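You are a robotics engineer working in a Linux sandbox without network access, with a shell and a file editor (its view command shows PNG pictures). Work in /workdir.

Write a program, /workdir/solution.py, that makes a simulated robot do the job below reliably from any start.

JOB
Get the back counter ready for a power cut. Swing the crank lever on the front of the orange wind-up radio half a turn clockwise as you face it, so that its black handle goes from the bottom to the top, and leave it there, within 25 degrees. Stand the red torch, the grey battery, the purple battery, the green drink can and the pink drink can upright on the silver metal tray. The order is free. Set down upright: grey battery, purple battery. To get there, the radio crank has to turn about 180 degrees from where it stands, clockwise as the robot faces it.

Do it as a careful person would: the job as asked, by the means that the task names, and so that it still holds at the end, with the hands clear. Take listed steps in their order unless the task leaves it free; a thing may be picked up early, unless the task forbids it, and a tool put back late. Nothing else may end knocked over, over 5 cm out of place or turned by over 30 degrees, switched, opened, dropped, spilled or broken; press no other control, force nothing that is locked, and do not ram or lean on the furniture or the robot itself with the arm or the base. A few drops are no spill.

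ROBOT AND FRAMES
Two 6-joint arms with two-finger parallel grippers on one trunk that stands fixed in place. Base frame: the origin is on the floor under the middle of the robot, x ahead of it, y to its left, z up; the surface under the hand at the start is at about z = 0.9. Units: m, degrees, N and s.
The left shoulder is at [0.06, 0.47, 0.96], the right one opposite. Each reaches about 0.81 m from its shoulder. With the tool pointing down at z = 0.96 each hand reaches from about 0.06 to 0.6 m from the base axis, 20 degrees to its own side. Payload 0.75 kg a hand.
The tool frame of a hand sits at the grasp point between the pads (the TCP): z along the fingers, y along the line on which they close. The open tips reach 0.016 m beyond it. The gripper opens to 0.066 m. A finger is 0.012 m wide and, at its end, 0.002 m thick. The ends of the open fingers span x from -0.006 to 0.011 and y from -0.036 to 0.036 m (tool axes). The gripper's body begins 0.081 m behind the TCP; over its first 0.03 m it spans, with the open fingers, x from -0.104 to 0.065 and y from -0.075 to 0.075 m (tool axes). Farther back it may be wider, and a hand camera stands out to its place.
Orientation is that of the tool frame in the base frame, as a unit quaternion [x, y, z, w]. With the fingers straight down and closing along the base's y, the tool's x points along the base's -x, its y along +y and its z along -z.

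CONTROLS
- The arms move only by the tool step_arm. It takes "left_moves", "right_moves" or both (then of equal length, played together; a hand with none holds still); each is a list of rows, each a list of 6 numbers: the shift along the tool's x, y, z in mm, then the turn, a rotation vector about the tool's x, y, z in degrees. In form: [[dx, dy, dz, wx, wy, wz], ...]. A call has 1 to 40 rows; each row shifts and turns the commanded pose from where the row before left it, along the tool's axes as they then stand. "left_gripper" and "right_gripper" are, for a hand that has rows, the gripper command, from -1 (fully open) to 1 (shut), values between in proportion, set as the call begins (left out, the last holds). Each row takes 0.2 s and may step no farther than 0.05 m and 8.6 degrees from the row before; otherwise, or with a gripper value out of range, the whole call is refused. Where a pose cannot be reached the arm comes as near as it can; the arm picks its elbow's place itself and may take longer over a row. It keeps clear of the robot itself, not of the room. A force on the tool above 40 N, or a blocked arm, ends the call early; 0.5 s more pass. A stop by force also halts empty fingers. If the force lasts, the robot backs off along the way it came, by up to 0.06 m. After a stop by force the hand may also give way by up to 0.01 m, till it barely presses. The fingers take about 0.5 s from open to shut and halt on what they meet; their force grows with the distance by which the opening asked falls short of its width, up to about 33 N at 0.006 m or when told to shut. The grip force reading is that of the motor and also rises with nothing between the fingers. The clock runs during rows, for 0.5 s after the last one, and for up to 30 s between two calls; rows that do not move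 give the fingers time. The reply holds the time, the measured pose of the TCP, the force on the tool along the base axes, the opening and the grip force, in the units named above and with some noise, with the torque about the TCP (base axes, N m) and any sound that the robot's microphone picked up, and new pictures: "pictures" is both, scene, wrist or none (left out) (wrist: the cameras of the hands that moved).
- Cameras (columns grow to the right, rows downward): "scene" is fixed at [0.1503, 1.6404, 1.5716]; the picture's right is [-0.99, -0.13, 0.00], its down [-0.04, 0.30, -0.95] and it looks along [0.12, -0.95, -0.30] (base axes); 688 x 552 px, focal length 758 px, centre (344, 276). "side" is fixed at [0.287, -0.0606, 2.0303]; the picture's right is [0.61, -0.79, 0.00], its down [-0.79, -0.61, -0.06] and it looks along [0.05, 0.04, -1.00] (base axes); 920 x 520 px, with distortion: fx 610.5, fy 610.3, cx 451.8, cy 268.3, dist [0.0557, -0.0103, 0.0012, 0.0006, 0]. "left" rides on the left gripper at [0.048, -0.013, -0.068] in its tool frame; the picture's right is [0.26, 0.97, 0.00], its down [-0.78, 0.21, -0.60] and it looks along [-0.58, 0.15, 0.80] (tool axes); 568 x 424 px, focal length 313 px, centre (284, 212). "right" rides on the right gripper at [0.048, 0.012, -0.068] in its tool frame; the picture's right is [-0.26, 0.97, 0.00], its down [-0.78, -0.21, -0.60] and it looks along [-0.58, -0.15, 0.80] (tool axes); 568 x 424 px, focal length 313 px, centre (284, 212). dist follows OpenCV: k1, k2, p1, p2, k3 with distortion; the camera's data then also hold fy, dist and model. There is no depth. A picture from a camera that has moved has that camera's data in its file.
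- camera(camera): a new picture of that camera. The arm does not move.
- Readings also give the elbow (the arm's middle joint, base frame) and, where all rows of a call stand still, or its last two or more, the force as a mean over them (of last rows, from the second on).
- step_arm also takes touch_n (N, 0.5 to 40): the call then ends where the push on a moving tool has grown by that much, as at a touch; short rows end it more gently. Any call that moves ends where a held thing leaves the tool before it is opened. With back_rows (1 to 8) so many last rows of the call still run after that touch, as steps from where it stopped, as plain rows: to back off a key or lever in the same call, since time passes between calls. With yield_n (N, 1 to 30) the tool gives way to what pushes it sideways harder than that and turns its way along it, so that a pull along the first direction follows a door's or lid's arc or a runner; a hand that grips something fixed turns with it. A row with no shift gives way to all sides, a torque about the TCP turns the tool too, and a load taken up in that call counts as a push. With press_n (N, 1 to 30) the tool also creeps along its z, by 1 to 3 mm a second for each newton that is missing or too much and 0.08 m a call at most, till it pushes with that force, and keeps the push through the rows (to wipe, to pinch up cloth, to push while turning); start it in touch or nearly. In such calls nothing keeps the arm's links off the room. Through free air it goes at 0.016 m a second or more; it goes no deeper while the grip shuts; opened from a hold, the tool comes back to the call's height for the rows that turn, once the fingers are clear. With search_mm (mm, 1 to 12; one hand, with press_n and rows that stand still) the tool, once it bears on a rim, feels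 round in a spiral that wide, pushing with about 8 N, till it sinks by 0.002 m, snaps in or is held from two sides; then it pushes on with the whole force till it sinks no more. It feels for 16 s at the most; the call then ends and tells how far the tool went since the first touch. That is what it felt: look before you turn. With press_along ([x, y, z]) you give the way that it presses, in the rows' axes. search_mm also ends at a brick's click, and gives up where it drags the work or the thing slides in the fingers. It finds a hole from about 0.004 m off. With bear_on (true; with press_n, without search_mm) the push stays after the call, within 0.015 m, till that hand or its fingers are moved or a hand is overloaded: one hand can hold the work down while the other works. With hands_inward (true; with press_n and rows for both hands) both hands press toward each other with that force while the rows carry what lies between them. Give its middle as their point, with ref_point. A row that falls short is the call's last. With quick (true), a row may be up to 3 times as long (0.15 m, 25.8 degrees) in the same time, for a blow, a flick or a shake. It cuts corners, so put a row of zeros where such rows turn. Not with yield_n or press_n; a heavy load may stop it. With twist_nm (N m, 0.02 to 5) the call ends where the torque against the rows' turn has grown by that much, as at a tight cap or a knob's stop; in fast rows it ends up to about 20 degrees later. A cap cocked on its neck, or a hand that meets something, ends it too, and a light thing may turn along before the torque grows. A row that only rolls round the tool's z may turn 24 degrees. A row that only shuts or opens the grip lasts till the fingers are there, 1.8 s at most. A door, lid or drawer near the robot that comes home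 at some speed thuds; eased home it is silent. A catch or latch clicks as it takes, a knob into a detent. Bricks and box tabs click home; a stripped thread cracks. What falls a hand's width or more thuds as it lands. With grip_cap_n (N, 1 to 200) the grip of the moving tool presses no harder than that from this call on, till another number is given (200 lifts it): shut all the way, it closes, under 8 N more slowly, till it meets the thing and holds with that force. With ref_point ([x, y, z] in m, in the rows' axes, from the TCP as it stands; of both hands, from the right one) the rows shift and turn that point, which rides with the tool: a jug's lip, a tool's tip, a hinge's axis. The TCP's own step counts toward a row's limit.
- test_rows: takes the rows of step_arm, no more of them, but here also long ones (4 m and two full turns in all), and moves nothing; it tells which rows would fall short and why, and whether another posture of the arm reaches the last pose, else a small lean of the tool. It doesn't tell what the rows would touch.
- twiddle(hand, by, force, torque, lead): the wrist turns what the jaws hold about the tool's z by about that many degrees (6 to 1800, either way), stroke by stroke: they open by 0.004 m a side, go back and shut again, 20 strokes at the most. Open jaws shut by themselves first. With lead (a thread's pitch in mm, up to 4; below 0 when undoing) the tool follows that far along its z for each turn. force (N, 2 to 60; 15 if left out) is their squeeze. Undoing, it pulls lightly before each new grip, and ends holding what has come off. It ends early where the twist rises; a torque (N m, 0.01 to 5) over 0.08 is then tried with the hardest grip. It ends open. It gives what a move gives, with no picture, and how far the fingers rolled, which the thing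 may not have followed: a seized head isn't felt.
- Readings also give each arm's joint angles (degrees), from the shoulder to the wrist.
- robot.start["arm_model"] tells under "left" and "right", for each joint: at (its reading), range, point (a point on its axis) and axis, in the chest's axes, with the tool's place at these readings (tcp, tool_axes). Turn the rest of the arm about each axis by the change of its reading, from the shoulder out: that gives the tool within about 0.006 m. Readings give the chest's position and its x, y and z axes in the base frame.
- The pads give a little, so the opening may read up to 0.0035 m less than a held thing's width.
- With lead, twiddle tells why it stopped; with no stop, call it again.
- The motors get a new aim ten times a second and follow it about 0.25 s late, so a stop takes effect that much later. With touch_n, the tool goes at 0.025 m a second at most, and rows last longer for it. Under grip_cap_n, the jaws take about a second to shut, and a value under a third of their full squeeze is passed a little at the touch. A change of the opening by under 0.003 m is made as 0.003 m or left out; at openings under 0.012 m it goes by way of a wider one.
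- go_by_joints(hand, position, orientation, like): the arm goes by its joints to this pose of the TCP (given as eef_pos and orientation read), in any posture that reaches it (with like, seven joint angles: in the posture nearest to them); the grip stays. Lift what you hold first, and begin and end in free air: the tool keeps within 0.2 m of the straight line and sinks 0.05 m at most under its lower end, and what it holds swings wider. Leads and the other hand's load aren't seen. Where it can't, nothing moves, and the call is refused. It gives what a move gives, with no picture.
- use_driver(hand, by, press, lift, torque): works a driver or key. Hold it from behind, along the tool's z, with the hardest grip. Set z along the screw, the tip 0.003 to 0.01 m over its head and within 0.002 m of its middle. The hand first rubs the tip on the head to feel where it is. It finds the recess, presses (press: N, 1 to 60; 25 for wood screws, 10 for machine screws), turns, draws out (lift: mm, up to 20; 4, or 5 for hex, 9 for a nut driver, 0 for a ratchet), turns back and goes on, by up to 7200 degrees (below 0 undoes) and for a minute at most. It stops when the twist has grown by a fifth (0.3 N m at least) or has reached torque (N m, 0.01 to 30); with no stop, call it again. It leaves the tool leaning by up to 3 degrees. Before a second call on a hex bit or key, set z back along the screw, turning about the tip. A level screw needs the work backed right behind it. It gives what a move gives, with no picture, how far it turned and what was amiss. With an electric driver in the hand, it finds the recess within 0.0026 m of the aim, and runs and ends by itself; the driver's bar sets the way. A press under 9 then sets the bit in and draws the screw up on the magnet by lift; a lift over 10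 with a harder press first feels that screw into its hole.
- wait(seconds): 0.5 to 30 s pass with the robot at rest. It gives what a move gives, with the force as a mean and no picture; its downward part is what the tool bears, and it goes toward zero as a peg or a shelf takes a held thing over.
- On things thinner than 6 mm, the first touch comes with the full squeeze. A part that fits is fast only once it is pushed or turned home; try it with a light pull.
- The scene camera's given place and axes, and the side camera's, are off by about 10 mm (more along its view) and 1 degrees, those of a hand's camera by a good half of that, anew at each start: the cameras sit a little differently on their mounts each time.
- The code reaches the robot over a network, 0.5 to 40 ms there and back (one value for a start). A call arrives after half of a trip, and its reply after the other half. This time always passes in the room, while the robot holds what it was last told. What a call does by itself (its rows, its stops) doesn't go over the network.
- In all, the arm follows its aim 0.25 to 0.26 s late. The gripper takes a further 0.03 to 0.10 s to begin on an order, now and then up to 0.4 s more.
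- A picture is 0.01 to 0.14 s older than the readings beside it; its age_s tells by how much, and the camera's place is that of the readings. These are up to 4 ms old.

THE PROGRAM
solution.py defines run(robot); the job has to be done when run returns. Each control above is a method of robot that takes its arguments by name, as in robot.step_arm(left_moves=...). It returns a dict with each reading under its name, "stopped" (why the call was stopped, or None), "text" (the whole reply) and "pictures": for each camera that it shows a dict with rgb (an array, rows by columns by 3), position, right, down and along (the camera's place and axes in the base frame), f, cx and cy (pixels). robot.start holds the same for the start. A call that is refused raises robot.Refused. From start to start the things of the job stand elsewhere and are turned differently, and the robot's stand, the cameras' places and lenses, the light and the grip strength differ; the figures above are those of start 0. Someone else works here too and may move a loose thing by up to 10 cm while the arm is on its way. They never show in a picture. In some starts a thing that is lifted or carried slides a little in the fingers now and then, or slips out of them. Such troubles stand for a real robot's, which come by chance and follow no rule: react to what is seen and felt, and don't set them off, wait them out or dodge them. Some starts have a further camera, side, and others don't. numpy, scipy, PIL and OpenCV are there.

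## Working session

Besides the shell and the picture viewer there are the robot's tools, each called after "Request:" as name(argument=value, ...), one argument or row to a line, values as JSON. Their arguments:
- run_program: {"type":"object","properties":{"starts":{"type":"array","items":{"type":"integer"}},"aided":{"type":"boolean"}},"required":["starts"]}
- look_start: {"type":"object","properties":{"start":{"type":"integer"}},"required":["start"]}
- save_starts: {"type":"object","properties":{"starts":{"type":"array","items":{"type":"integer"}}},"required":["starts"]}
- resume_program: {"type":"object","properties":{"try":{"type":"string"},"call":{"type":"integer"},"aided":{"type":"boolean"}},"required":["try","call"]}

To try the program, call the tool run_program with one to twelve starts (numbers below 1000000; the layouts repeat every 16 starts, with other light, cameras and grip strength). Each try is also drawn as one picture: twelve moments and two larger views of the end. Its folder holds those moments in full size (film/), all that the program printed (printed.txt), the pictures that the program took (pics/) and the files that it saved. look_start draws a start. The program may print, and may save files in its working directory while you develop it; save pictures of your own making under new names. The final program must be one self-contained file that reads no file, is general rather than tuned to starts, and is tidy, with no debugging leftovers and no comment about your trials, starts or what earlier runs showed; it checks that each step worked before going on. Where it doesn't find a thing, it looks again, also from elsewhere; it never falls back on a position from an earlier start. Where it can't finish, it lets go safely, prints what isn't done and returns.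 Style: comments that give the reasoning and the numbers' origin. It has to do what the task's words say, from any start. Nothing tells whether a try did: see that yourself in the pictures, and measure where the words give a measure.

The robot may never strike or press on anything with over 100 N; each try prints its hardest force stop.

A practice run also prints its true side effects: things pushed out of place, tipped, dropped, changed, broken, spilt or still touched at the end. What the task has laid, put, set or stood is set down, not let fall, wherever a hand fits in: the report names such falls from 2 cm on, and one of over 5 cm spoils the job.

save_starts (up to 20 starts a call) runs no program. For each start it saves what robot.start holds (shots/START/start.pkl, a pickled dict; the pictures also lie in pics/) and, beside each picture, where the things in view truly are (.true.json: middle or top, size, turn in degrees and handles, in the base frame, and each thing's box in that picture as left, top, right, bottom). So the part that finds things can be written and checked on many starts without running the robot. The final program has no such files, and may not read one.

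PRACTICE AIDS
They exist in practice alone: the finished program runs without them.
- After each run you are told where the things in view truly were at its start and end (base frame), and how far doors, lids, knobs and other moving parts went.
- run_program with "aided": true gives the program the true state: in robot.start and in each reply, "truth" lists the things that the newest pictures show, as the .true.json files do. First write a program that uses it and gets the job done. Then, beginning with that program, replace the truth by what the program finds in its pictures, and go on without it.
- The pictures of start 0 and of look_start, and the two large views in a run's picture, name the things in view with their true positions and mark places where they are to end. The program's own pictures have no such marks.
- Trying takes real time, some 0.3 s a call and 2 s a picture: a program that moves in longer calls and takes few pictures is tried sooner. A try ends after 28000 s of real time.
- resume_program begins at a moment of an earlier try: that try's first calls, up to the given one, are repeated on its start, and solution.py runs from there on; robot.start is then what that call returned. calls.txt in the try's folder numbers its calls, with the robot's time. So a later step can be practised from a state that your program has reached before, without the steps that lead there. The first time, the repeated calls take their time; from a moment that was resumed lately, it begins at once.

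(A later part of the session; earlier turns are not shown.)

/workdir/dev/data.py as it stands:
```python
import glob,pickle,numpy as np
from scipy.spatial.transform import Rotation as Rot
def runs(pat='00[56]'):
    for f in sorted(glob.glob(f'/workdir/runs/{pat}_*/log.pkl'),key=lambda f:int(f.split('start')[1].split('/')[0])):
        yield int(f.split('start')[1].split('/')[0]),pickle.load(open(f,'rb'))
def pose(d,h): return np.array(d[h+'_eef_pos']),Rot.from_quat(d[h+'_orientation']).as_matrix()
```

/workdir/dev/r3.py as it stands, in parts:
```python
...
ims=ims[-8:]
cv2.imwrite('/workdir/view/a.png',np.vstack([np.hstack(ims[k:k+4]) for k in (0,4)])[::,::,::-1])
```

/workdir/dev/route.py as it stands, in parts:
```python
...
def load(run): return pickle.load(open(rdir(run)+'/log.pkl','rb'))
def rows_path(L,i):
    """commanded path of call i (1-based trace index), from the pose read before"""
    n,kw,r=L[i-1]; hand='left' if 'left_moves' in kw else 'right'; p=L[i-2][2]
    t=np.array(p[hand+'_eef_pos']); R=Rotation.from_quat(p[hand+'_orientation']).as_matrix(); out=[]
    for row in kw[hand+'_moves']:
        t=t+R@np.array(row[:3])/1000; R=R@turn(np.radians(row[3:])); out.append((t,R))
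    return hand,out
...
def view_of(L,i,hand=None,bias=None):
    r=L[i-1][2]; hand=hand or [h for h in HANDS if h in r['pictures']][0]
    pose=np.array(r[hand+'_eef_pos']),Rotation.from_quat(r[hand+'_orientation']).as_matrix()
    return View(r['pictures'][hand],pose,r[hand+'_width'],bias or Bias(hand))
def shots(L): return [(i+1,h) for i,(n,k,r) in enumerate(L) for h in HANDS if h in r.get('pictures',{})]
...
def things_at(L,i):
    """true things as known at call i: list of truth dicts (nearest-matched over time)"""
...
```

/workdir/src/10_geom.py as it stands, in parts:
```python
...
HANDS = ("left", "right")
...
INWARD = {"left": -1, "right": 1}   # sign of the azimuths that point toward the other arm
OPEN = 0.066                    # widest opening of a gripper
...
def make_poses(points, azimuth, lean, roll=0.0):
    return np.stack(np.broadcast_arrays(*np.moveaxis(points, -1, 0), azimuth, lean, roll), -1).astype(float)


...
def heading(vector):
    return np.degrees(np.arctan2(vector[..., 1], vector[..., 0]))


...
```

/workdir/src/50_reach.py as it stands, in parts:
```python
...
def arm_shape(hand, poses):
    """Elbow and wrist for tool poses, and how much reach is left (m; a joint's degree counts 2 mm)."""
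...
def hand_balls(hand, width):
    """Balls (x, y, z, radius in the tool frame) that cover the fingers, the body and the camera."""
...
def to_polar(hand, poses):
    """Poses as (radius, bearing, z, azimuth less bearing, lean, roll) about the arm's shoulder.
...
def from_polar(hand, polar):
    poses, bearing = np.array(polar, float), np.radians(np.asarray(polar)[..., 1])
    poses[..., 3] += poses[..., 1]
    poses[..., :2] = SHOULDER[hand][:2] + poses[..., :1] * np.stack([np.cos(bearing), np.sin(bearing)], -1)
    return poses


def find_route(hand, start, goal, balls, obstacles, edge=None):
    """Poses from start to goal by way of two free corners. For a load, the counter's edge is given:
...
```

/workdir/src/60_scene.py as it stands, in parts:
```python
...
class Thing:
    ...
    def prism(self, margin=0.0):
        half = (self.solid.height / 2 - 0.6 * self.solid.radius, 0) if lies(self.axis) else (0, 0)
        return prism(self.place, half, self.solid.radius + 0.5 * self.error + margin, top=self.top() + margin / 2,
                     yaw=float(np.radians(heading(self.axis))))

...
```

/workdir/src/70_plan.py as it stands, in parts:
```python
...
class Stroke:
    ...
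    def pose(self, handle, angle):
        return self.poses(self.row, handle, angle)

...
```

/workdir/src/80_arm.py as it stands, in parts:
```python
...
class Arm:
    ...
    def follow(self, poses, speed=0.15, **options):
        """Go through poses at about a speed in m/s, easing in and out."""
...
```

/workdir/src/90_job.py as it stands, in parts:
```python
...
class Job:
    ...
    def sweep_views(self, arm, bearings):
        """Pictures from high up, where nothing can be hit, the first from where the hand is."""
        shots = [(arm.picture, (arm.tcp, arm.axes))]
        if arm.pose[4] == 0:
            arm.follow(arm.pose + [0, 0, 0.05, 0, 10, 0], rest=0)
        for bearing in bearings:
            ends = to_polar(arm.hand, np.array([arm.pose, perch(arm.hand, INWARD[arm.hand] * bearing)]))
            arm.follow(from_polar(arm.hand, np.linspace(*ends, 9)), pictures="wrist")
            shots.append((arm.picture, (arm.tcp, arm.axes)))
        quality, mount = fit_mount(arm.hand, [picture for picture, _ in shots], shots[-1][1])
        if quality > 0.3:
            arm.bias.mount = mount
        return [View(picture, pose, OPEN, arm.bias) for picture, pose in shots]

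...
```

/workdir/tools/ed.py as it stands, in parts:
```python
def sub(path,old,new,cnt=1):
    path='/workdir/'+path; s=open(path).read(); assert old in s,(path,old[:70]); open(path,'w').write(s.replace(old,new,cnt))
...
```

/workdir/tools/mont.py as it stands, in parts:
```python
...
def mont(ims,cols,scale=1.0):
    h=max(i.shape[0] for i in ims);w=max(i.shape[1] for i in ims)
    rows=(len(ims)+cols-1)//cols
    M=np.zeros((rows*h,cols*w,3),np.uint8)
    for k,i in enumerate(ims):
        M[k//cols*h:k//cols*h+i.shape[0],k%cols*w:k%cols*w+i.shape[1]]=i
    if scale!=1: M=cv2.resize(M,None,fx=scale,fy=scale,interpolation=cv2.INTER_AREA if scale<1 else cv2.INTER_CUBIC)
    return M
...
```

```bash
cd /workdir && cat runs/023_start44/trace.txt | cut -c1-220 | head -40; echo ......; grep -n -B12 -A12 "out of reach" runs/023_start46/trace.txt | cut -c1-220 | head -70; cat dev/route.py dev/lib.py
```

```text
[2]    l <genexpr>/sweep_views t1 (289 207 1162.1) lag (2.9 -2.1 -11.9) r1.8 F 1,0,-9 w66.0 g0 off (0.4 1.3 -2.3)
[3]    l <genexpr>/sweep_views t4 (187 320 1273.2) lag (3.1 -2.6 -2.7) r0.7 F 3,-1,-10 w66.0 g0 off (-1.6 2.9 3.2)
[4]    l <genexpr>/sweep_views t7 (236 388 1274.8) lag (1.1 -0.5 -0.9) r0.6 F 4,1,-1 w66.0 g0 off (-5.2 2.4 4.8)
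[5]    l <genexpr>/sweep_views t9 (254 473 1274.8) lag (0.5 2.7 -0.9) r0.8 F 1,-2,-1 w66.0 g0 off (-6.4 2.7 4.8)
[7]    r <genexpr>/sweep_views t11 (289 -45 1137.4) lag (0.9 1.1 -4.7) r0.7 F -2,-5,0 w66.0 g0
[7] SETBACK out of reach
[7] Traceback (most recent call last):
  File "solution.py", line 1834, in run
    try: _run(_Rob(robot))
         ~~~~^^^^^^^^^^^^^
  File "solution.py", line 1849, in _run
    job=Job(robot); job.survey(); scene=job.scene; rng=np.random.default_rng(int(1000*abs(robot.start['left_eef_pos'][0]*1000))%1000)
                    ~~~~~~~~~~^^
  File "solution.py", line 1469, in survey
    left, right = (self.sweep_views(arm, bearings) for arm in self.arms.values())
    ^^^^^^^^^^^
  File "solution.py", line 1469, in <genexpr>
    left, right = (self.sweep_views(arm, bearings) for arm in self.arms.values())
                   ~~~~~~~~~~~~~~~~^^^^^^^^^^^^^^^
  File "solution.py", line 1455, in sweep_views
    arm.follow(arm.pose + [0, 0, 0.05, 0, 10, 0], rest=0)
    ~~~~~~~~~~^^^^^^^^^^^^^^^^^^^^^^^^^^^^^^^^^^^^^^^^^^^
  File "solution.py", line 1804, in g
    r=f(s,*a,**k)
  File "solution.py", line 1288, in follow
    raise Setback(stopped)
<run_path>.Setback: out of reach

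......
108-[70] hover check 0.42 seen 0.26 (0.8 -1.0)
109-[71]    r _run/pick t204 (409 -157 1043.5) lag (-1.3 0.3 8.6) r1.0 F 1,2,8 w65.9 g0 off (-1.5 0.2 -0.1)
110-[72]    r pick/fingers t206 (409 -157 1043.1) lag (-1.0 0.2 8.2) r1.0 F -1,-0,4 w49.5 g16
111-[72] picked roll -1.1 floor (908.1) droop 0.03
112-[73]    r rise/shift t208 (409 -157 1076.1) lag (-0.8 0.2 -13.8) r1.8 F -0,0,-10 w49.5 g17 off (-1.3 -0.1 -2.5)
113-[75]    r _run/carry t218 (342 133 1074.7) lag (1.7 -2.5 -0.6) r0.8 F -8,-19,-5 w49.5 g17 off (2.6 -0.4 -3.4)
114-[76]    r run/_run t222 (339 134 1064.7) lag (-0.8 0.9 6.3) r0.2 F 0,4,4 w49.5 g16 off (-0.6 1.4 -1.4)
115-[77]    r _run/fingers t224 (339 134 1064.9) lag (-0.9 0.9 6.5) r0.3 F -0,3,4 w65.5 g0
116-[78]    r rise/shift t225 (339 134 1080.3) lag (0.1 2.5 -23.2) r2.5 F -1,-2,-8 w65.5 g0 off (-0.5 1.3 -10.9)
117-[79]    r rise/shift t226 (339 135 1089.5) lag (0.4 3.0 -23.7) r2.2 F -2,-1,-9 w65.5 g0 off (-0.3 1.6 -11.4)
118-[79] LAID red torch [0.352 0.163 0.9  ] [-0.205 -0.476  0.855]
119-[81]    r _run/travel t231 (343 90 1090.6) lag (1.1 1.1 -6.3) r0.6 F -1,-0,5 w65.5 g0
120:[81] SETBACK out of reach
121-[81] PLAN 0.43 ['purpler', 'grey br'] [ 0.49  -0.167  0.94  50.174 35.     0.   ] [ 0.397  0.052  0.94  57.157 35.     0.   ]
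122-[83]    r preview/travel t238 (303 -249 1169.3) lag (0.1 -0.2 -0.3) r0.1 F 1,1,4 w65.5 g0
123:[83] SETBACK out of reach
124-[83] PLAN 0.37 ['grey br'] [  0.558  -0.303   0.94  -11.462  45.      0.   ] [ 0.492  0.025  0.94  48.834 45.     0.   ]
125-[85]    r preview/travel t240 (354 -269 1144.2) lag (0.1 0.0 -0.5) r0.2 F 1,-0,4 w65.5 g0
126:[85] SETBACK out of reach
127-[87]    r park/travel t242 (338 -270 1148.2) lag (-0.3 0.1 0.2) r0.1 F 0,0,5 w65.5 g0
128:[87] SETBACK out of reach
129-[87] Traceback (most recent call last):
130-  File "solution.py", line 1834, in run
131-    try: _run(_Rob(robot))
132-         ~~~~^^^^^^^^^^^^^
133-  File "solution.py", line 1870, in _run
134-    for radius,bearing in ((.22,55),(.4,45),(.4,20),(.22,20)): job.look_from(hand,from_polar(hand,[radius,INWARD[hand]*bearing,1.18,0,10,0]))
135-                                                               ~~~~~~~~~~~~~^^^^^^^^^^^^^^^^^^^^^^^^^^^^^^^^^^^^^^^^^^^^^^^^^^^^^^^^^^^^^^^^^
136-  File "solution.py", line 1433, in look_from
137-    arm = self.choose(hand)
138-  File "solution.py", line 1429, in choose
139-    self.park(self.other(hand))
140-    ~~~~~~~~~^^^^^^^^^^^^^^^^^^
141-  File "solution.py", line 1422, in park
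142-    self.travel(arm, goal)
143-    ~~~~~~~~~~~^^^^^^^^^^^
144-  File "solution.py", line 1416, in travel
145-    arm.follow(find_route(arm.hand, arm.pose, goal, hand_balls(arm.hand, arm.width), self.scene.obstacles()))
146-    ~~~~~~~~~~^^^^^^^^^^^^^^^^^^^^^^^^^^^^^^^^^^^^^^^^^^^^^^^^^^^^^^^^^^^^^^^^^^^^^^^^^^^^^^^^^^^^^^^^^^^^^^^
147-  File "solution.py", line 1804, in g
148-    r=f(s,*a,**k)
149-  File "solution.py", line 1288, in follow
150-    raise Setback(stopped)
151:<run_path>.Setback: out of reach
152-
from lib import *
import glob
def rdir(run): return sorted(glob.glob('/workdir/runs/%s*'%run))[0]
def load(run): return pickle.load(open(rdir(run)+'/log.pkl','rb'))
def rows_path(L,i):
    """commanded path of call i (1-based trace index), from the pose read before"""
    n,kw,r=L[i-1]; hand='left' if 'left_moves' in kw else 'right'; p=L[i-2][2]
    t=np.array(p[hand+'_eef_pos']); R=Rotation.from_quat(p[hand+'_orientation']).as_matrix(); out=[]
    for row in kw[hand+'_moves']:
        t=t+R@np.array(row[:3])/1000; R=R@turn(np.radians(row[3:])); out.append((t,R))
    return hand,out
if __name__=='__main__':
    L=load(sys.argv[1])
    for i in map(int,sys.argv[2:]):
        hand,P=rows_path(L,i); print(i,hand,L[i-1][2][hand+'_eef_pos'],L[i-1][2]['text'][:100])
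        for t,R in P[::2]: print('   ',t,'az %.0f lean %.0f'%(heading(R[:,2]),np.degrees(np.arccos(-R[2,2]))))
def view_of(L,i,hand=None,bias=None):
    r=L[i-1][2]; hand=hand or [h for h in HANDS if h in r['pictures']][0]
    pose=np.array(r[hand+'_eef_pos']),Rotation.from_quat(r[hand+'_orientation']).as_matrix()
    return View(r['pictures'][hand],pose,r[hand+'_width'],bias or Bias(hand))
def shots(L): return [(i+1,h) for i,(n,k,r) in enumerate(L) for h in HANDS if h in r.get('pictures',{})]
import re
def biases(run,L):
    """the hands' biases as at the end of a run"""
    B={h:Bias(h) for h in HANDS}; S=shots(L); tr=open(rdir(run)+'/trace.txt').read().splitlines()
    for h in HANDS:
        own=[i for i,x in S if x==h][:4]; r=L[own[-1]-1][2]
        q,B[h].mount=fit_mount(h,[L[i-1][2]['pictures'][h] for i in own],(np.array(r[h+'_eef_pos']),Rotation.from_quat(r[h+'_orientation']).as_matrix()))
    hand={i:h for i,h in S}
    for l in tr:
        m=re.match(r'\[(\d+)\] (see|radio).*bias \[(.*)\]',l)
        if m and int(m.group(1))>17 and int(m.group(1)) in hand and ('rng 0.1' in l or m.group(2)=='radio'):
            b=B[hand[int(m.group(1))]]; b.weights=np.eye(3)*1e4; b.evidence=1e4*np.radians([float(x) for x in m.group(3).split()])
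    return B
def true_things(L,i):
    last={}
    for n,k,r in L[:i]:
        T=r.get('truth') or []
        for t in T: last[t.get('id') or (t['name'],t.get('body'))]=t
    return last
def tag(run): return {int(m.group(1)):m.group(2) for m in (re.match(r'\[(\d+)\]    [lr] (\S+)',l) for l in open(rdir(run)+'/trace.txt')) if m}
def things_at(L,i):
    """true things as known at call i: list of truth dicts (nearest-matched over time)"""
    cur=[]
    for n,k,r in L[:i]:
        T=[t for t in r.get('truth') or [] if t['name'] in('torch','torch battery','drink can')]; used=set()
        pairs=sorted(((np.linalg.norm(np.subtract(t['centre'],c['centre'])),a,b) for a,t in enumerate(T) for b,c in enumerate(cur) if c['name']==t['name']))
        done=set()
        for d,a,b in pairs:
            if a in done or b in used: continue
            full=sum(c['name']==T[a]['name'] for c in cur)>=(1 if T[a]['name']=='torch' else 2)
            if d<.02 or full: cur[b]=T[a]; used.add(b); done.add(a)
        cur+=[t for a,t in enumerate(T) if a not in done]
    return cur
def true_tray(L):
    t=[t for n,k,r in L for t in r.get('truth') or [] if t['name']=='baking tray'][-1]; return np.r_[t['centre'][:2],np.radians(t['yaw'])%np.pi]
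import sys,glob; sys.path.insert(0,'/workdir/dev')
from data import *
from viz import mont
for f in sorted(glob.glob('/workdir/src/[1-7]*.py')): exec(compile(open(f).read(),f,'exec'))
MO=pickle.load(open('/workdir/dev/mounts3.pkl','rb'))
np.set_printoptions(precision=3,suppress=True,linewidth=200)
def line(im,v,a,b,col): cv2.line(im,tuple(np.int32(np.clip(v.project(a),-3000,3000)*16-8)),tuple(np.int32(np.clip(v.project(b),-3000,3000)*16-8)),col,1,cv2.LINE_AA,4)
def draw_pts(im,v,X,T,w,col=(0,255,0)):
    for x,t,k in zip(X[0],T[0],np.broadcast_to(w,X.shape[:2])[0]):
        if k>0: line(im,v,x-t*.3,x+t*.3,col)
def draw(im,v,g,col=(0,255,0)):
    draw_pts(im,v,*LOOKS[g.name][0].outline(v.eye,g.foot[None],g.axis[None]),col)
    cv2.putText(im,'%s %.2f %.2f'%(g.name[:2]+g.name[-3],g.edges,g.colour),tuple(np.int32(np.clip(v.project(g.foot),12,400+0*v.centre))),0,.45,(255,255,0),1)
TN={'red torch':'torch','grey battery':'torch battery','purple battery':'torch battery','green can':'drink can','pink can':'drink can'}
```

```bash
cd /workdir/dev && export OMP_NUM_THREADS=1 OPENBLAS_NUM_THREADS=1 && cat > t1.py <<'E'
from route import *
L=load('023_start44')
for i in (1,6,7):
    n,k,r=L[i-1]; print(i,n,r['right_eef_pos'],r['right_joint angles'],r['left_joint angles'],r['left_eef_pos'],r['left_elbow'],r['right_elbow']); print(r['text'][:600] if i==6 else '')
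L=load('023_start46')
for i in range(75,88):
    n,k,r=L[i-1]; print(i,n,r['right_eef_pos'],r['right_joint angles'], [l for l in r['text'].split('\n') if 'reach' in l][:2])
for i in (80,82,84,86):
    hand,P=rows_path(L,i); print(i,len(P))
    for t,R in P[::3]: print('   ',t,'az %.0f lean %.0f'%(heading(R[:,2]),np.degrees(np.arccos(-R[2,2]))), 'x',R[:,0])
print(L[0][2]['arm_model']['right'])
E
python t1.py
```

```text
1 start [0.2875, -0.0435, 1.1135] [61.9, 35.3, 0.0, 26.3, 0.0, 119.1, 61.8] [49.1, -0.4, 0.0, 80.1, 0.0, 101.0, 49.1] [0.2889, 0.2054, 1.1144] [0.0969, 0.4271, 1.26] [0.165, -0.274, 1.171]

6 step_arm [0.2877, -0.0463, 1.1421] [63.5, 39.0, 0.0, 12.8, -5.2, 125.3, 60.7] [-2.1, -23.7, 0.0, 69.1, 1.5, 121.3, -1.4] [0.2536, 0.4727, 1.2748] [-0.0059, 0.4682, 1.2589] [0.165, -0.26, 1.1561]
time: 9.9
left_eef_pos: [0.2536, 0.4727, 1.2748]
left_orientation: [0.001, 0.993, -0.007, 0.116]
left_ft_force: [1.7, -1.6, -0.1]
left_wrist_torque: [0.06, -0.29, 0.11]
left_width: 0.066
left_finger_force: 0.0
left_joint angles: [-2.1, -23.7, 0.0, 69.1, 1.5, 121.3, -1.4]
left_elbow: [-0.0059, 0.4682, 1.2589]
right_eef_pos: [0.2877, -0.0463, 1.1421]
right_orientation: [0.003, 0.999, 0.005, 0.045]
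right_ft_force: [-1.2, -5.9, -0.2]
right_wrist_torque: [0.33, -0.09, 0.08]
right_width: 0.066
right_finger_force: 0.0
right_joint angles: [63.5, 39.0, 0.0, 12.8, -5.2, 125.3, 60.7]
right_elbow: [0.165,
7 go_by_joints [0.2886, -0.0452, 1.1374] [63.5, 39.7, 0.0, 12.6, -5.2, 125.5, 60.7] [-2.1, -23.7, 0.0, 69.1, 1.5, 121.3, -1.4] [0.2536, 0.4727, 1.2748] [-0.0059, 0.4682, 1.2589] [0.1661, -0.258, 1.153]

75 step_arm [0.3422, 0.1327, 1.0747] [65.0, 30.5, 0.0, 59.0, -0.6, 36.3, 0.2] []
76 step_arm [0.339, 0.1345, 1.0647] [65.3, 27.7, 0.0, 86.3, 0.5, -20.5, -0.5] []
77 step_arm [0.3389, 0.1345, 1.0649] [65.3, 27.7, 0.0, 86.3, 0.4, -20.6, -0.4] []
78 step_arm [0.3391, 0.1344, 1.0803] [65.3, 26.4, 0.0, 84.6, 0.4, -16.6, -0.3] []
79 step_arm [0.3393, 0.1347, 1.0895] [65.3, 25.8, 0.0, 83.8, 0.5, -15.6, -0.4] []
80 step_arm [0.3417, 0.0893, 1.0969] [45.1, 59.2, 0.0, 16.6, -102.3, -88.4, 105.8] ['right hand out of reach, approached as far as the arm can: row 18 (row 18: the arm is stretched; short by 0.002 m and 4.0 degrees)']
81 go_by_joints [0.3428, 0.0904, 1.0906] [45.1, 60.3, 0.0, 15.5, -102.5, -88.5, 106.3] []
82 step_arm [0.3026, -0.2486, 1.1696] [40.5, -37.8, 0.0, 119.5, -175.2, -40.9, 175.2] ['right hand out of reach, approached as far as the arm can: row 24 (row 24: joint 4, 6 at its end (1 is at the shoulder); short by 0.017 m and 5.0 degrees)']
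83 go_by_joints [0.3027, -0.2488, 1.1693] [40.5, -37.8, 0.0, 119.5, -175.3, -40.9, 175.2] []
84 step_arm [0.3537, -0.2693, 1.1447] [32.3, -26.9, 0.0, 110.7, -175.4, -51.8, 175.4] ['right hand out of reach, approached as far as the arm can: row 6 (row 6: joint 4, 6 at its end (1 is at the shoulder); short by 0.013 m and 4.0 degrees)']
85 go_by_joints [0.3538, -0.2693, 1.1442] [32.3, -26.8, 0.0, 110.7, -175.4, -51.9, 175.4] []
86 step_arm [0.3384, -0.2705, 1.148] [33.3, -27.7, 0.0, 109.4, -175.4, -56.9, 175.3] ['right hand out of reach, approached as far as the arm can: row 2 (row 2: joint 4, 6 at its end (1 is at the shoulder); short by 0.01 m and 2.0 degrees)']
87 go_by_joints [0.3381, -0.2704, 1.1482] [33.4, -27.7, 0.0, 109.3, -175.4, -56.9, 175.2] []
80 40
    [0.339 0.132 1.084] az 68 lean 85 x [-0.037 -0.079 -0.996]
    [0.34  0.127 1.086] az 76 lean 84 x [-0.03  -0.096 -0.995]
    [0.341 0.122 1.072] az 87 lean 82 x [-0.029 -0.141 -0.99 ]
    [0.341 0.114 1.072] az 99 lean 81 x [-0.005 -0.166 -0.986]
    [0.341 0.104 1.073] az 112 lean 79 x [ 0.033 -0.185 -0.982]
    [0.341 0.095 1.073] az 125 lean 78 x [ 0.083 -0.192 -0.978]
    [0.336 0.082 1.093] az 135 lean 76 x [ 0.159 -0.185 -0.97 ]
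    [0.325 0.074 1.103] az 125 lean 69 x [ 0.185 -0.308 -0.933]
    [0.314 0.066 1.116] az 116 lean 62 x [ 0.179 -0.433 -0.883]
    [0.303 0.057 1.13 ] az 106 lean 55 x [ 0.134 -0.555 -0.821]
    [0.293 0.049 1.147] az 96 lean 49 x [ 0.057 -0.654 -0.755]
    [0.283 0.04  1.16 ] az 87 lean 43 x [-0.052 -0.734 -0.677]
    [0.277 0.037 1.157] az 79 lean 35 x [-0.184 -0.798 -0.574]
    [0.269 0.03  1.168] az 70 lean 29 x [-0.309 -0.814 -0.491]
82 40
    [0.344 0.081 1.093] az 127 lean 78 x [ 0.128 -0.168 -0.977]
    [0.349 0.046 1.101] az 119 lean 76 x [ 0.12  -0.213 -0.97 ]
    [0.351 0.005 1.11 ] az 109 lean 74 x [ 0.096 -0.266 -0.959]
    [ 0.351 -0.04   1.12 ] az 98 lean 71 x [ 0.051 -0.323 -0.945]
    [ 0.348 -0.088  1.131] az 86 lean 68 x [-0.018 -0.372 -0.928]
    [ 0.339 -0.138  1.143] az 74 lean 65 x [-0.111 -0.405 -0.907]
    [ 0.326 -0.186  1.155] az 61 lean 62 x [-0.222 -0.411 -0.884]
    [ 0.308 -0.233  1.167] az 48 lean 59 x [-0.342 -0.384 -0.858]
    [ 0.288 -0.275  1.184] az 35 lean 56 x [-0.452 -0.319 -0.833]
    [ 0.315 -0.259  1.156] az 28 lean 45 x [-0.614 -0.347 -0.709]
    [ 0.337 -0.249  1.137] az 22 lean 36 x [-0.742 -0.324 -0.587]
    [ 0.358 -0.24   1.12 ] az 16 lean 27 x [-0.844 -0.276 -0.46 ]
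    [ 0.374 -0.236  1.114] az 21 lean 23 x [-0.853 -0.351 -0.386]
    [ 0.388 -0.234  1.113] az 29 lean 20 x [-0.806 -0.478 -0.348]
84 16
    [ 0.312 -0.249  1.165] az 43 lean 56 x [-0.413 -0.38  -0.828]
    [ 0.342 -0.262  1.155] az 37 lean 48 x [-0.529 -0.406 -0.745]
    [ 0.379 -0.283  1.142] az 31 lean 38 x [-0.67  -0.405 -0.622]
    [ 0.415 -0.309  1.129] az 25 lean 29 x [-0.795 -0.367 -0.482]
    [ 0.442 -0.334  1.119] az 20 lean 21 x [-0.878 -0.314 -0.361]
    [ 0.447 -0.34   1.116] az 18 lean 19 x [-0.893 -0.301 -0.334]
86 14
    [ 0.341 -0.269  1.158] az 36 lean 45 x [-0.569 -0.422 -0.706]
    [ 0.291 -0.269  1.188] az 42 lean 37 x [-0.598 -0.536 -0.596]
    [ 0.238 -0.273  1.218] az 48 lean 25 x [-0.604 -0.678 -0.419]
    [ 0.191 -0.289  1.253] az 54 lean 15 x [-0.563 -0.782 -0.267]
    [ 0.172 -0.299  1.269] az 57 lean 11 x [-0.535 -0.821 -0.198]
{'at': [60.99, 24.92, 0.0, 44.48, 0.13, 111.44, 60.83], 'range': [[-175.0, 175.0], [-104.0, 70.0], [0.0, 0.0], [2.0, 178.0], [-175.0, 175.0], [-105.0, 126.0], [-175.0, 175.0]], 'point': [[0.06, -0.47, -0.0481], [0.06, -0.47, 0.0], [0.06, -0.47, 0.0], [0.1475, -0.3122, 0.247], [0.2383, -0.1485, 0.3174], [0.2837, -0.0667, 0.3525], [0.2827, -0.0679, 0.2478]], 'axis': [[0.0, 0.0, 1.0], [-0.8745, 0.485, 0.0], [0.0, 0.0, 0.0], [-0.8745, 0.485, 0.0], [0.454, 0.8186, 0.3519], [-0.8749, 0.4843, 0.0022], [-0.009, -0.0118, -0.9999]], 'slides': [False, False, False, False, False, False, False], 'tcp': [0.282, -0.069, 0.1528], 'tool_axes': [[-1.0, -0.0027, 0.0082], [-0.0028, 0.9999, -0.0118], [-0.0082, -0.0118, -0.9999]]}
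```

```bash
cd /workdir/dev && export OMP_NUM_THREADS=1 OPENBLAS_NUM_THREADS=1 && cat data.py | head -40; cat > t1.py <<'E'
from route import *
S=[pickle.load(open(f,'rb')) for f in sorted(glob.glob('/workdir/shots/*/start.pkl'))]+[load('023_start%d'%k)[0][2] for k in (44,45,46)]
def perch(hand,b): return from_polar(hand,[0.2,b,1.27,0,12,0])
for s in S:
    out=[]
    for h in HANDS:
        R=Rotation.from_quat(s[h+'_orientation']).as_matrix(); p=make_poses(np.array(s[h+'_eef_pos']),heading(-R[:,0]),0)
        e=to_polar(h,np.array([p,perch(h,INWARD[h]*50)])); P=from_polar(h,np.linspace(*e,27))
        Q=find_route(h,p,perch(h,INWARD[h]*50),hand_balls(h,OPEN),[prism((0,0),(2,2),top=1.06)])
        out.append('%s j5 %.0f j3 %.0f s0 %.1f direct %.1f route %.1f old %.1f'%(p[:3].round(2),s[h+'_joint angles'][5],s[h+'_joint angles'][3],1000*arm_shape(h,p)[2],1000*arm_shape(h,P)[2].min(),1000*arm_shape(h,Q)[2].min(),1000*arm_shape(h,p+[0,0,.05,0,10,0])[2]))
    print(*out)
E
python t1.py
```

```text
import glob,pickle,numpy as np
from scipy.spatial.transform import Rotation as Rot
def runs(pat='00[56]'):
    for f in sorted(glob.glob(f'/workdir/runs/{pat}_*/log.pkl'),key=lambda f:int(f.split('start')[1].split('/')[0])):
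        yield int(f.split('start')[1].split('/')[0]),pickle.load(open(f,'rb'))
def pose(d,h): return np.array(d[h+'_eef_pos']),Rot.from_quat(d[h+'_orientation']).as_matrix()
[0.27 0.1  1.11] j5 107 j3 56 s0 27.6 direct 9.4 route 9.4 old 16.1 [ 0.26 -0.13  1.11] j5 103 j3 69 s0 44.4 direct 9.4 route 9.4 old 31.7
[0.4  0.47 1.11] j5 100 j3 84 s0 54.1 direct 9.4 route 9.4 old 56.5 [ 0.32 -0.27  1.12] j5 100 j3 84 s0 52.2 direct 9.4 route 9.4 old 49.4
[0.26 0.12 1.11] j5 104 j3 66 s0 41.0 direct 9.4 route 9.4 old 28.6 [ 0.27 -0.12  1.11] j5 105 j3 64 s0 37.4 direct 9.4 route 9.4 old 25.3
[0.28 0.08 1.11] j5 110 j3 49 s0 19.7 direct 9.4 route 9.4 old 8.7 [ 0.31 -0.18  1.11] j5 102 j3 73 s0 48.8 direct 9.4 route 9.4 old 40.0
[0.31 0.17 1.11] j5 103 j3 70 s0 47.4 direct 9.4 route 9.4 old 36.5 [ 0.28 -0.06  1.11] j5 113 j3 41 s0 12.0 direct 9.4 route 9.4 old 1.4
[0.3  0.19 1.15] j5 110 j3 65 s0 33.9 direct 9.4 route 9.4 old 26.1 [ 0.28 -0.08  1.11] j5 110 j3 48 s0 18.1 direct 9.4 route 9.4 old 7.1
[0.33 0.25 1.12] j5 101 j3 81 s0 51.4 direct 9.4 route 9.4 old 48.8 [ 0.28 -0.08  1.11] j5 109 j3 51 s0 21.8 direct 9.4 route 9.4 old 10.7
[0.4  0.47 1.11] j5 100 j3 84 s0 53.9 direct 9.4 route 9.4 old 56.3 [ 0.33 -0.26  1.11] j5 101 j3 82 s0 52.0 direct 9.4 route 9.4 old 49.3
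[0.31 0.17 1.11] j5 104 j3 68 s0 44.1 direct 9.4 route 9.4 old 33.5 [ 0.31 -0.17  1.11] j5 104 j3 68 s0 43.3 direct 9.4 route 9.4 old 32.7
[0.28 0.06 1.11] j5 113 j3 40 s0 11.1 direct 9.4 route 9.4 old 0.5 [ 0.33 -0.25  1.11] j5 101 j3 80 s0 51.3 direct 9.4 route 9.4 old 48.7
[0.3  0.47 1.16] j5 109 j3 91 s0 35.3 direct 9.4 route 9.4 old 34.7 [ 0.27 -0.23  1.17] j5 111 j3 73 s0 31.4 direct 9.4 route 9.4 old 23.9
[0.26 0.12 1.11] j5 104 j3 66 s0 40.5 direct 9.4 route 9.4 old 28.2 [ 0.27 -0.09  1.11] j5 108 j3 55 s0 26.7 direct 9.4 route 9.4 old 15.3
[0.3  0.47 1.16] j5 109 j3 91 s0 35.3 direct 9.4 route 9.4 old 34.8 [ 0.31 -0.28  1.18] j5 113 j3 72 s0 27.8 direct 9.4 route 9.4 old 23.2
[0.3  0.2  1.11] j5 101 j3 77 s0 50.3 direct 9.4 route 9.4 old 44.7 [ 0.28 -0.07  1.11] j5 111 j3 46 s0 17.0 direct 9.4 route 9.4 old 6.1
[0.4  0.47 1.11] j5 100 j3 84 s0 53.8 direct 9.4 route 9.4 old 56.3 [ 0.35 -0.33  1.11] j5 100 j3 86 s0 52.8 direct 9.4 route 9.4 old 52.4
[0.26 0.12 1.11] j5 104 j3 66 s0 40.4 direct 9.4 route 9.4 old 28.0 [ 0.28 -0.06  1.11] j5 114 j3 38 s0 10.2 direct 9.4 route 9.4 old -1.1
[0.29 0.2  1.11] j5 101 j3 80 s0 51.2 direct 9.4 route 9.4 old 45.5 [ 0.28 -0.09  1.11] j5 108 j3 52 s0 23.1 direct 9.4 route 9.4 old 12.0
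[0.27 0.11 1.11] j5 105 j3 62 s0 34.7 direct 9.4 route 9.4 old 22.8 [ 0.31 -0.17  1.11] j5 103 j3 69 s0 45.2 direct 9.4 route 9.4 old 34.5
[0.28 0.09 1.11] j5 108 j3 53 s0 23.9 direct 9.4 route 9.4 old 12.6 [ 0.26 -0.13  1.11] j5 103 j3 69 s0 44.9 direct 9.4 route 9.4 old 32.1
[0.26 0.12 1.11] j5 104 j3 66 s0 39.9 direct 9.4 route 9.4 old 27.6 [ 0.27 -0.11  1.11] j5 106 j3 61 s0 33.7 direct 9.4 route 9.4 old 21.8
[0.27 0.1  1.11] j5 106 j3 59 s0 31.5 direct 9.4 route 9.4 old 19.8 [ 0.31 -0.18  1.11] j5 102 j3 72 s0 48.5 direct 9.4 route 9.4 old 39.3
[0.31 0.18 1.11] j5 103 j3 71 s0 48.0 direct 9.4 route 9.4 old 37.5 [ 0.28 -0.07  1.11] j5 111 j3 46 s0 16.3 direct 9.4 route 9.4 old 5.5
[0.3  0.19 1.11] j5 102 j3 76 s0 50.1 direct 9.4 route 9.4 old 44.5 [ 0.28 -0.07  1.11] j5 112 j3 44 s0 14.4 direct 9.4 route 9.4 old 3.7
[0.27 0.11 1.11] j5 106 j3 61 s0 33.2 direct 9.4 route 9.4 old 21.4 [ 0.28 -0.09  1.11] j5 109 j3 52 s0 23.1 direct 9.4 route 9.4 old 11.9
[0.31 0.17 1.11] j5 103 j3 69 s0 44.5 direct 9.4 route 9.4 old 33.8 [ 0.28 -0.09  1.11] j5 108 j3 54 s0 24.9 direct 9.4 route 9.4 old 13.6
[0.29 0.05 1.11] j5 118 j3 29 s0 4.3 direct 4.3 route 9.4 old -20.1 [ 0.29 -0.21  1.11] j5 101 j3 81 s0 51.8 direct 9.4 route 9.4 old 46.0
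[0.26 0.65 1.14] j5 106 j3 90 s0 42.3 direct 9.4 route 9.4 old 36.6 [ 0.27 -0.11  1.11] j5 106 j3 61 s0 34.0 direct 9.4 route 9.4 old 22.2
[0.4  0.47 1.11] j5 100 j3 84 s0 54.1 direct 9.4 route 9.4 old 56.5 [ 0.33 -0.25  1.11] j5 101 j3 80 s0 51.2 direct 9.4 route 9.4 old 48.6
[0.4  0.47 1.11] j5 100 j3 84 s0 54.2 direct 9.4 route 9.4 old 56.7 [ 0.36 -0.3   1.11] j5 101 j3 82 s0 51.9 direct 9.4 route 9.4 old 51.2
[0.26 0.12 1.11] j5 104 j3 66 s0 40.9 direct 9.4 route 9.4 old 28.5 [ 0.27 -0.11  1.11] j5 106 j3 61 s0 33.2 direct 9.4 route 9.4 old 21.3
[0.32 0.27 1.12] j5 100 j3 85 s0 52.5 direct 9.4 route 9.4 old 49.6 [ 0.3  -0.47  1.16] j5 109 j3 91 s0 35.2 direct 9.4 route 9.4 old 34.6
[0.4  0.47 1.11] j5 100 j3 84 s0 54.5 direct 9.4 route 9.4 old 56.9 [ 0.29 -0.21  1.11] j5 101 j3 81 s0 51.6 direct 9.4 route 9.4 old 45.8
[0.26 0.12 1.11] j5 104 j3 65 s0 39.4 direct 9.4 route 9.4 old 27.1 [ 0.28 -0.09  1.13] j5 113 j3 48 s0 18.4 direct 9.4 route 9.4 old 6.3
[0.31 0.17 1.11] j5 103 j3 69 s0 44.6 direct 9.4 route 9.4 old 34.0 [ 0.28 -0.06  1.11] j5 114 j3 37 s0 9.7 direct 9.4 route 9.4 old -2.7
[0.26 0.13 1.14] j5 109 j3 62 s0 34.9 direct 9.4 route 9.4 old 21.4 [ 0.26 -0.12  1.11] j5 104 j3 66 s0 40.8 direct 9.4 route 9.4 old 28.4
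[0.27 0.1  1.11] j5 107 j3 57 s0 29.1 direct 9.4 route 9.4 old 17.5 [ 0.31 -0.17  1.11] j5 104 j3 68 s0 43.3 direct 9.4 route 9.4 old 32.7
[0.29 0.21 1.11] j5 101 j3 80 s0 51.5 direct 9.4 route 9.4 old 45.7 [ 0.29 -0.04  1.11] j5 119 j3 26 s0 3.0 direct 3.0 route 9.4 old -24.1
[0.31 0.17 1.11] j5 103 j3 70 s0 46.7 direct 9.4 route 9.4 old 35.9 [ 0.28 -0.08  1.11] j5 109 j3 50 s0 20.7 direct 9.4 route 9.4 old 9.6
[0.29 0.21 1.12] j5 101 j3 82 s0 51.7 direct 9.4 route 9.4 old 45.9 [ 0.28 -0.07  1.11] j5 111 j3 44 s0 15.4 direct 9.4 route 9.4 old 4.7
```

```bash
cd /workdir && PYTHONPATH=tools python - <<'E'
from ed import *
sub('src/90_job.py','''        if arm.pose[4] == 0:
            arm.follow(arm.pose + [0, 0, 0.05, 0, 10, 0], rest=0)
''','')
E
cat tools/ed.py; cd dev; cat viz.py; cat > t1.py <<'E'
from route import *
for run in ('023_start45','023_start46','022_start32'):
    L=load(run); S=shots(L); print(run,[(i,h[0]) for i,h in S])
    for t in things_at(L,len(L)): print('  ',{k:v for k,v in t.items() if k not in('box',)})
E
python t1.py
```

```text
def sub(path,old,new,cnt=1):
    path='/workdir/'+path; s=open(path).read(); assert old in s,(path,old[:70]); open(path,'w').write(s.replace(old,new,cnt))
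def between(path,a,b,new):
    path='/workdir/'+path; s=open(path).read(); i=s.index(a); j=s.index(b,i+1) if b else len(s); open(path,'w').write(s[:i]+new+s[j:])
import numpy as np, cv2, pickle, sys
sys.path.insert(0,'/workdir/tools')
from mont import mont
def camRT(p): return np.array([p['right'],p['down'],p['along']]).T.astype(float),np.array(p['position'],float)
def proj(p,X,RT=None):
    R,t=RT or camRT(p); Y=(np.asarray(X,float)-t)@R
    x=Y[...,:2]/np.maximum(Y[...,2:],1e-3)
    if 'dist' in p:
        k1,k2,p1,p2,k3=p['dist']; r2=(x**2).sum(-1,keepdims=True); a,b=x[...,:1],x[...,1:]
        x=x*(1+k1*r2+k2*r2**2+k3*r2**3)+np.concatenate([2*p1*a*b+p2*(r2+2*a*a),p1*(r2+2*b*b)+2*p2*a*b],-1)
    return x*[p['f'],p.get('fy',p['f'])]+[p['cx'],p['cy']],Y[...,2]
def poly(im,p,X,col,RT=None,closed=True,s=1):
    u,z=proj(p,X,RT)
    if (z<.01).any(): return
    cv2.polylines(im,[np.int32((u*s-.5)*16)],closed,col,1,cv2.LINE_AA,4)
def ring(c,r,z):
    a=np.linspace(0,2*np.pi,40); return np.c_[c[0]+r*np.cos(a),c[1]+r*np.sin(a),np.full(40,z)]
def draw_truth(im,p,things,RT=None,s=1):
    for t in things:
        c=t['centre']
        if t['name'] in('drink can','torch','torch battery'):
            r=t['size'][0]/2
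            poly(im,p,ring(c,r if t['name']!='torch' else .017,t['foot_top_z'][0]),(255,0,0),RT,s=s); poly(im,p,ring(c,r,t['foot_top_z'][1]),(255,255,0),RT,s=s)
        if t['name']=='baking tray':
            a=np.radians(t['yaw']); u=np.array([np.cos(a),np.sin(a),0]);v=np.array([-u[1],u[0],0]); C=np.array([c[0],c[1],.918])
            poly(im,p,[C+i*.195*u+j*.135*v for i,j in((1,1),(1,-1),(-1,-1),(-1,1))],(0,255,0),RT,s=s)
        if 'pivot' in t and 'radio' in t['name']:
            poly(im,p,[t['pivot'],t['centre'],t['handles'][0]],(0,255,255),RT,False,s=s)
023_start45 [(1, 'l'), (1, 'r'), (3, 'l'), (4, 'l'), (5, 'l'), (7, 'r'), (8, 'r'), (9, 'r'), (12, 'l'), (15, 'r'), (17, 'r'), (20, 'r'), (23, 'r'), (36, 'r'), (38, 'r'), (40, 'r'), (42, 'r'), (45, 'r'), (47, 'r'), (60, 'l'), (63, 'l'), (65, 'l'), (76, 'l'), (78, 'l'), (80, 'l'), (83, 'r'), (86, 'r'), (88, 'r'), (100, 'r'), (102, 'r'), (104, 'r'), (107, 'l'), (110, 'l'), (112, 'l'), (123, 'l'), (125, 'l'), (127, 'l'), (129, 'l'), (131, 'l'), (133, 'l'), (135, 'l'), (138, 'r'), (140, 'r'), (142, 'r'), (144, 'r')]
   {'name': 'torch battery', 'centre': [0.51, -0.218, 0.917], 'size': [0.033, 0.033, 0.061], 'yaw': -27.0, 'tilt': 90, 'foot_top_z': [0.894, 0.94]}
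   {'name': 'torch', 'centre': [0.484, 0.116, 0.927], 'size': [0.054, 0.054, 0.15], 'yaw': 159.0, 'tilt': 86, 'foot_top_z': [0.885, 0.969]}
   {'name': 'torch battery', 'centre': [0.571, -0.089, 0.93], 'size': [0.033, 0.033, 0.061], 'yaw': 4.0, 'tilt': 0, 'foot_top_z': [0.9, 0.961]}
   {'name': 'drink can', 'centre': [0.372, 0.222, 0.941], 'size': [0.058, 0.058, 0.134], 'yaw': -165.0, 'tilt': 81, 'foot_top_z': [0.89, 0.993]}
   {'name': 'drink can', 'centre': [0.611, 0.148, 0.933], 'size': [0.058, 0.058, 0.134], 'yaw': 138.0, 'tilt': 90, 'foot_top_z': [0.895, 0.971]}
023_start46 [(1, 'l'), (1, 'r'), (3, 'l'), (4, 'l'), (5, 'l'), (7, 'r'), (8, 'r'), (9, 'r'), (12, 'l'), (15, 'r'), (18, 'l'), (21, 'l'), (23, 'l'), (33, 'l'), (35, 'l'), (37, 'l'), (39, 'l'), (42, 'l'), (44, 'l'), (53, 'l'), (55, 'l'), (57, 'l'), (60, 'r'), (63, 'r'), (65, 'r'), (67, 'r'), (70, 'r')]
   {'name': 'torch battery', 'centre': [0.566, -0.308, 0.93], 'size': [0.033, 0.033, 0.061], 'yaw': 165.0, 'tilt': 0, 'foot_top_z': [0.9, 0.961]}
   {'name': 'torch', 'centre': [0.342, 0.108, 0.927], 'size': [0.054, 0.054, 0.15], 'yaw': -24.0, 'tilt': 86, 'foot_top_z': [0.893, 0.961]}
   {'name': 'torch battery', 'centre': [0.483, -0.176, 0.93], 'size': [0.033, 0.033, 0.061], 'yaw': 82.0, 'tilt': 0, 'foot_top_z': [0.9, 0.961]}
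   {'name': 'drink can', 'centre': [0.332, 0.413, 0.929], 'size': [0.058, 0.058, 0.134], 'yaw': -59.0, 'tilt': 90, 'foot_top_z': [0.89, 0.968]}
   {'name': 'drink can', 'centre': [0.541, 0.116, 0.971], 'size': [0.058, 0.058, 0.134], 'yaw': 12.0, 'tilt': 0, 'foot_top_z': [0.904, 1.038]}
022_start32 [(1, 'l'), (1, 'r'), (3, 'l'), (4, 'l'), (5, 'l'), (7, 'r'), (8, 'r'), (9, 'r'), (12, 'l'), (15, 'r'), (18, 'l'), (21, 'l'), (23, 'l'), (46, 'l'), (48, 'l'), (70, 'l'), (73, 'l'), (75, 'l'), (92, 'l'), (94, 'l'), (112, 'l'), (115, 'r'), (118, 'r'), (121, 'r'), (127, 'l'), (139, 'r'), (142, 'l'), (145, 'l'), (148, 'l'), (154, 'r'), (166, 'l'), (169, 'r'), (171, 'r'), (173, 'r'), (176, 'l'), (178, 'l'), (180, 'l'), (182, 'l'), (184, 'l'), (186, 'l'), (188, 'l'), (190, 'l'), (193, 'r'), (195, 'r'), (197, 'r'), (199, 'r'), (201, 'r'), (203, 'r'), (205, 'r'), (207, 'r'), (210, 'l'), (212, 'l'), (214, 'l'), (216, 'l'), (218, 'l'), (220, 'l'), (222, 'l'), (224, 'l'), (227, 'r'), (229, 'r'), (231, 'r'), (233, 'r'), (235, 'r'), (237, 'r'), (239, 'r'), (242, 'r'), (244, 'r'), (247, 'r'), (251, 'r'), (258, 'l'), (270, 'r'), (273, 'l'), (276, 'l'), (279, 'l'), (284, 'r'), (296, 'l'), (298, 'l'), (301, 'r'), (304, 'l')]
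   {'name': 'torch battery', 'centre': [0.435, 0.005, 0.934], 'size': [0.033, 0.033, 0.061], 'yaw': -66.0, 'tilt': 0, 'foot_top_z': [0.904, 0.965]}
   {'name': 'torch', 'centre': [0.397, -0.176, 0.93], 'size': [0.054, 0.054, 0.15], 'yaw': 5.0, 'tilt': 81, 'foot_top_z': [0.882, 0.978]}
   {'name': 'torch battery', 'centre': [0.523, -0.075, 0.934], 'size': [0.033, 0.033, 0.061], 'yaw': 22.0, 'tilt': 0, 'foot_top_z': [0.904, 0.965]}
   {'name': 'drink can', 'centre': [0.508, 0.095, 0.971], 'size': [0.058, 0.058, 0.134], 'yaw': 118.0, 'tilt': 0, 'foot_top_z': [0.904, 1.038]}
   {'name': 'drink can', 'centre': [0.417, 0.138, 0.971], 'size': [0.058, 0.058, 0.134], 'yaw': -106.0, 'tilt': 0, 'foot_top_z': [0.904, 1.038]}
```

```bash
cd /workdir/dev && cat ../tools/mont.py && cat > t1.py <<'E'
from route import *
L=load('023_start45')
ims=[]
for i in (36,38,40,76,78,80,100,102,104,123,125,127):
    v=view_of(L,i); im=v.rgb.copy(); cv2.putText(im,str(i),(5,20),0,.7,(255,255,0),2); ims.append(im)
mont(ims,'/workdir/view/a.png',3) if False else None
rows=[np.hstack(ims[k:k+3]) for k in range(0,12,3)]
cv2.imwrite('/workdir/view/a.png',np.vstack(rows)[...,::-1])
E
python t1.py
```

```text
import pickle,sys,cv2,numpy as np
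def mont(ims,cols,scale=1.0):
    h=max(i.shape[0] for i in ims);w=max(i.shape[1] for i in ims)
    rows=(len(ims)+cols-1)//cols
    M=np.zeros((rows*h,cols*w,3),np.uint8)
    for k,i in enumerate(ims):
        M[k//cols*h:k//cols*h+i.shape[0],k%cols*w:k%cols*w+i.shape[1]]=i
    if scale!=1: M=cv2.resize(M,None,fx=scale,fy=scale,interpolation=cv2.INTER_AREA if scale<1 else cv2.INTER_CUBIC)
    return M
if __name__=='__main__':
    cam=sys.argv[1]; out=sys.argv[2]; cols=int(sys.argv[3]); sc=float(sys.argv[4])
    ims=[]
    for s in sys.argv[5:]:
        d=pickle.load(open(f'/workdir/shots/{s}/start.pkl','rb'))
        if cam in d['pictures']:
            i=d['pictures'][cam]['rgb'][:,:,::-1].copy()
            cv2.putText(i,s,(5,25),0,0.9,(0,255,255),2); ims.append(i)
    cv2.imwrite(out,mont(ims,cols,sc))
```

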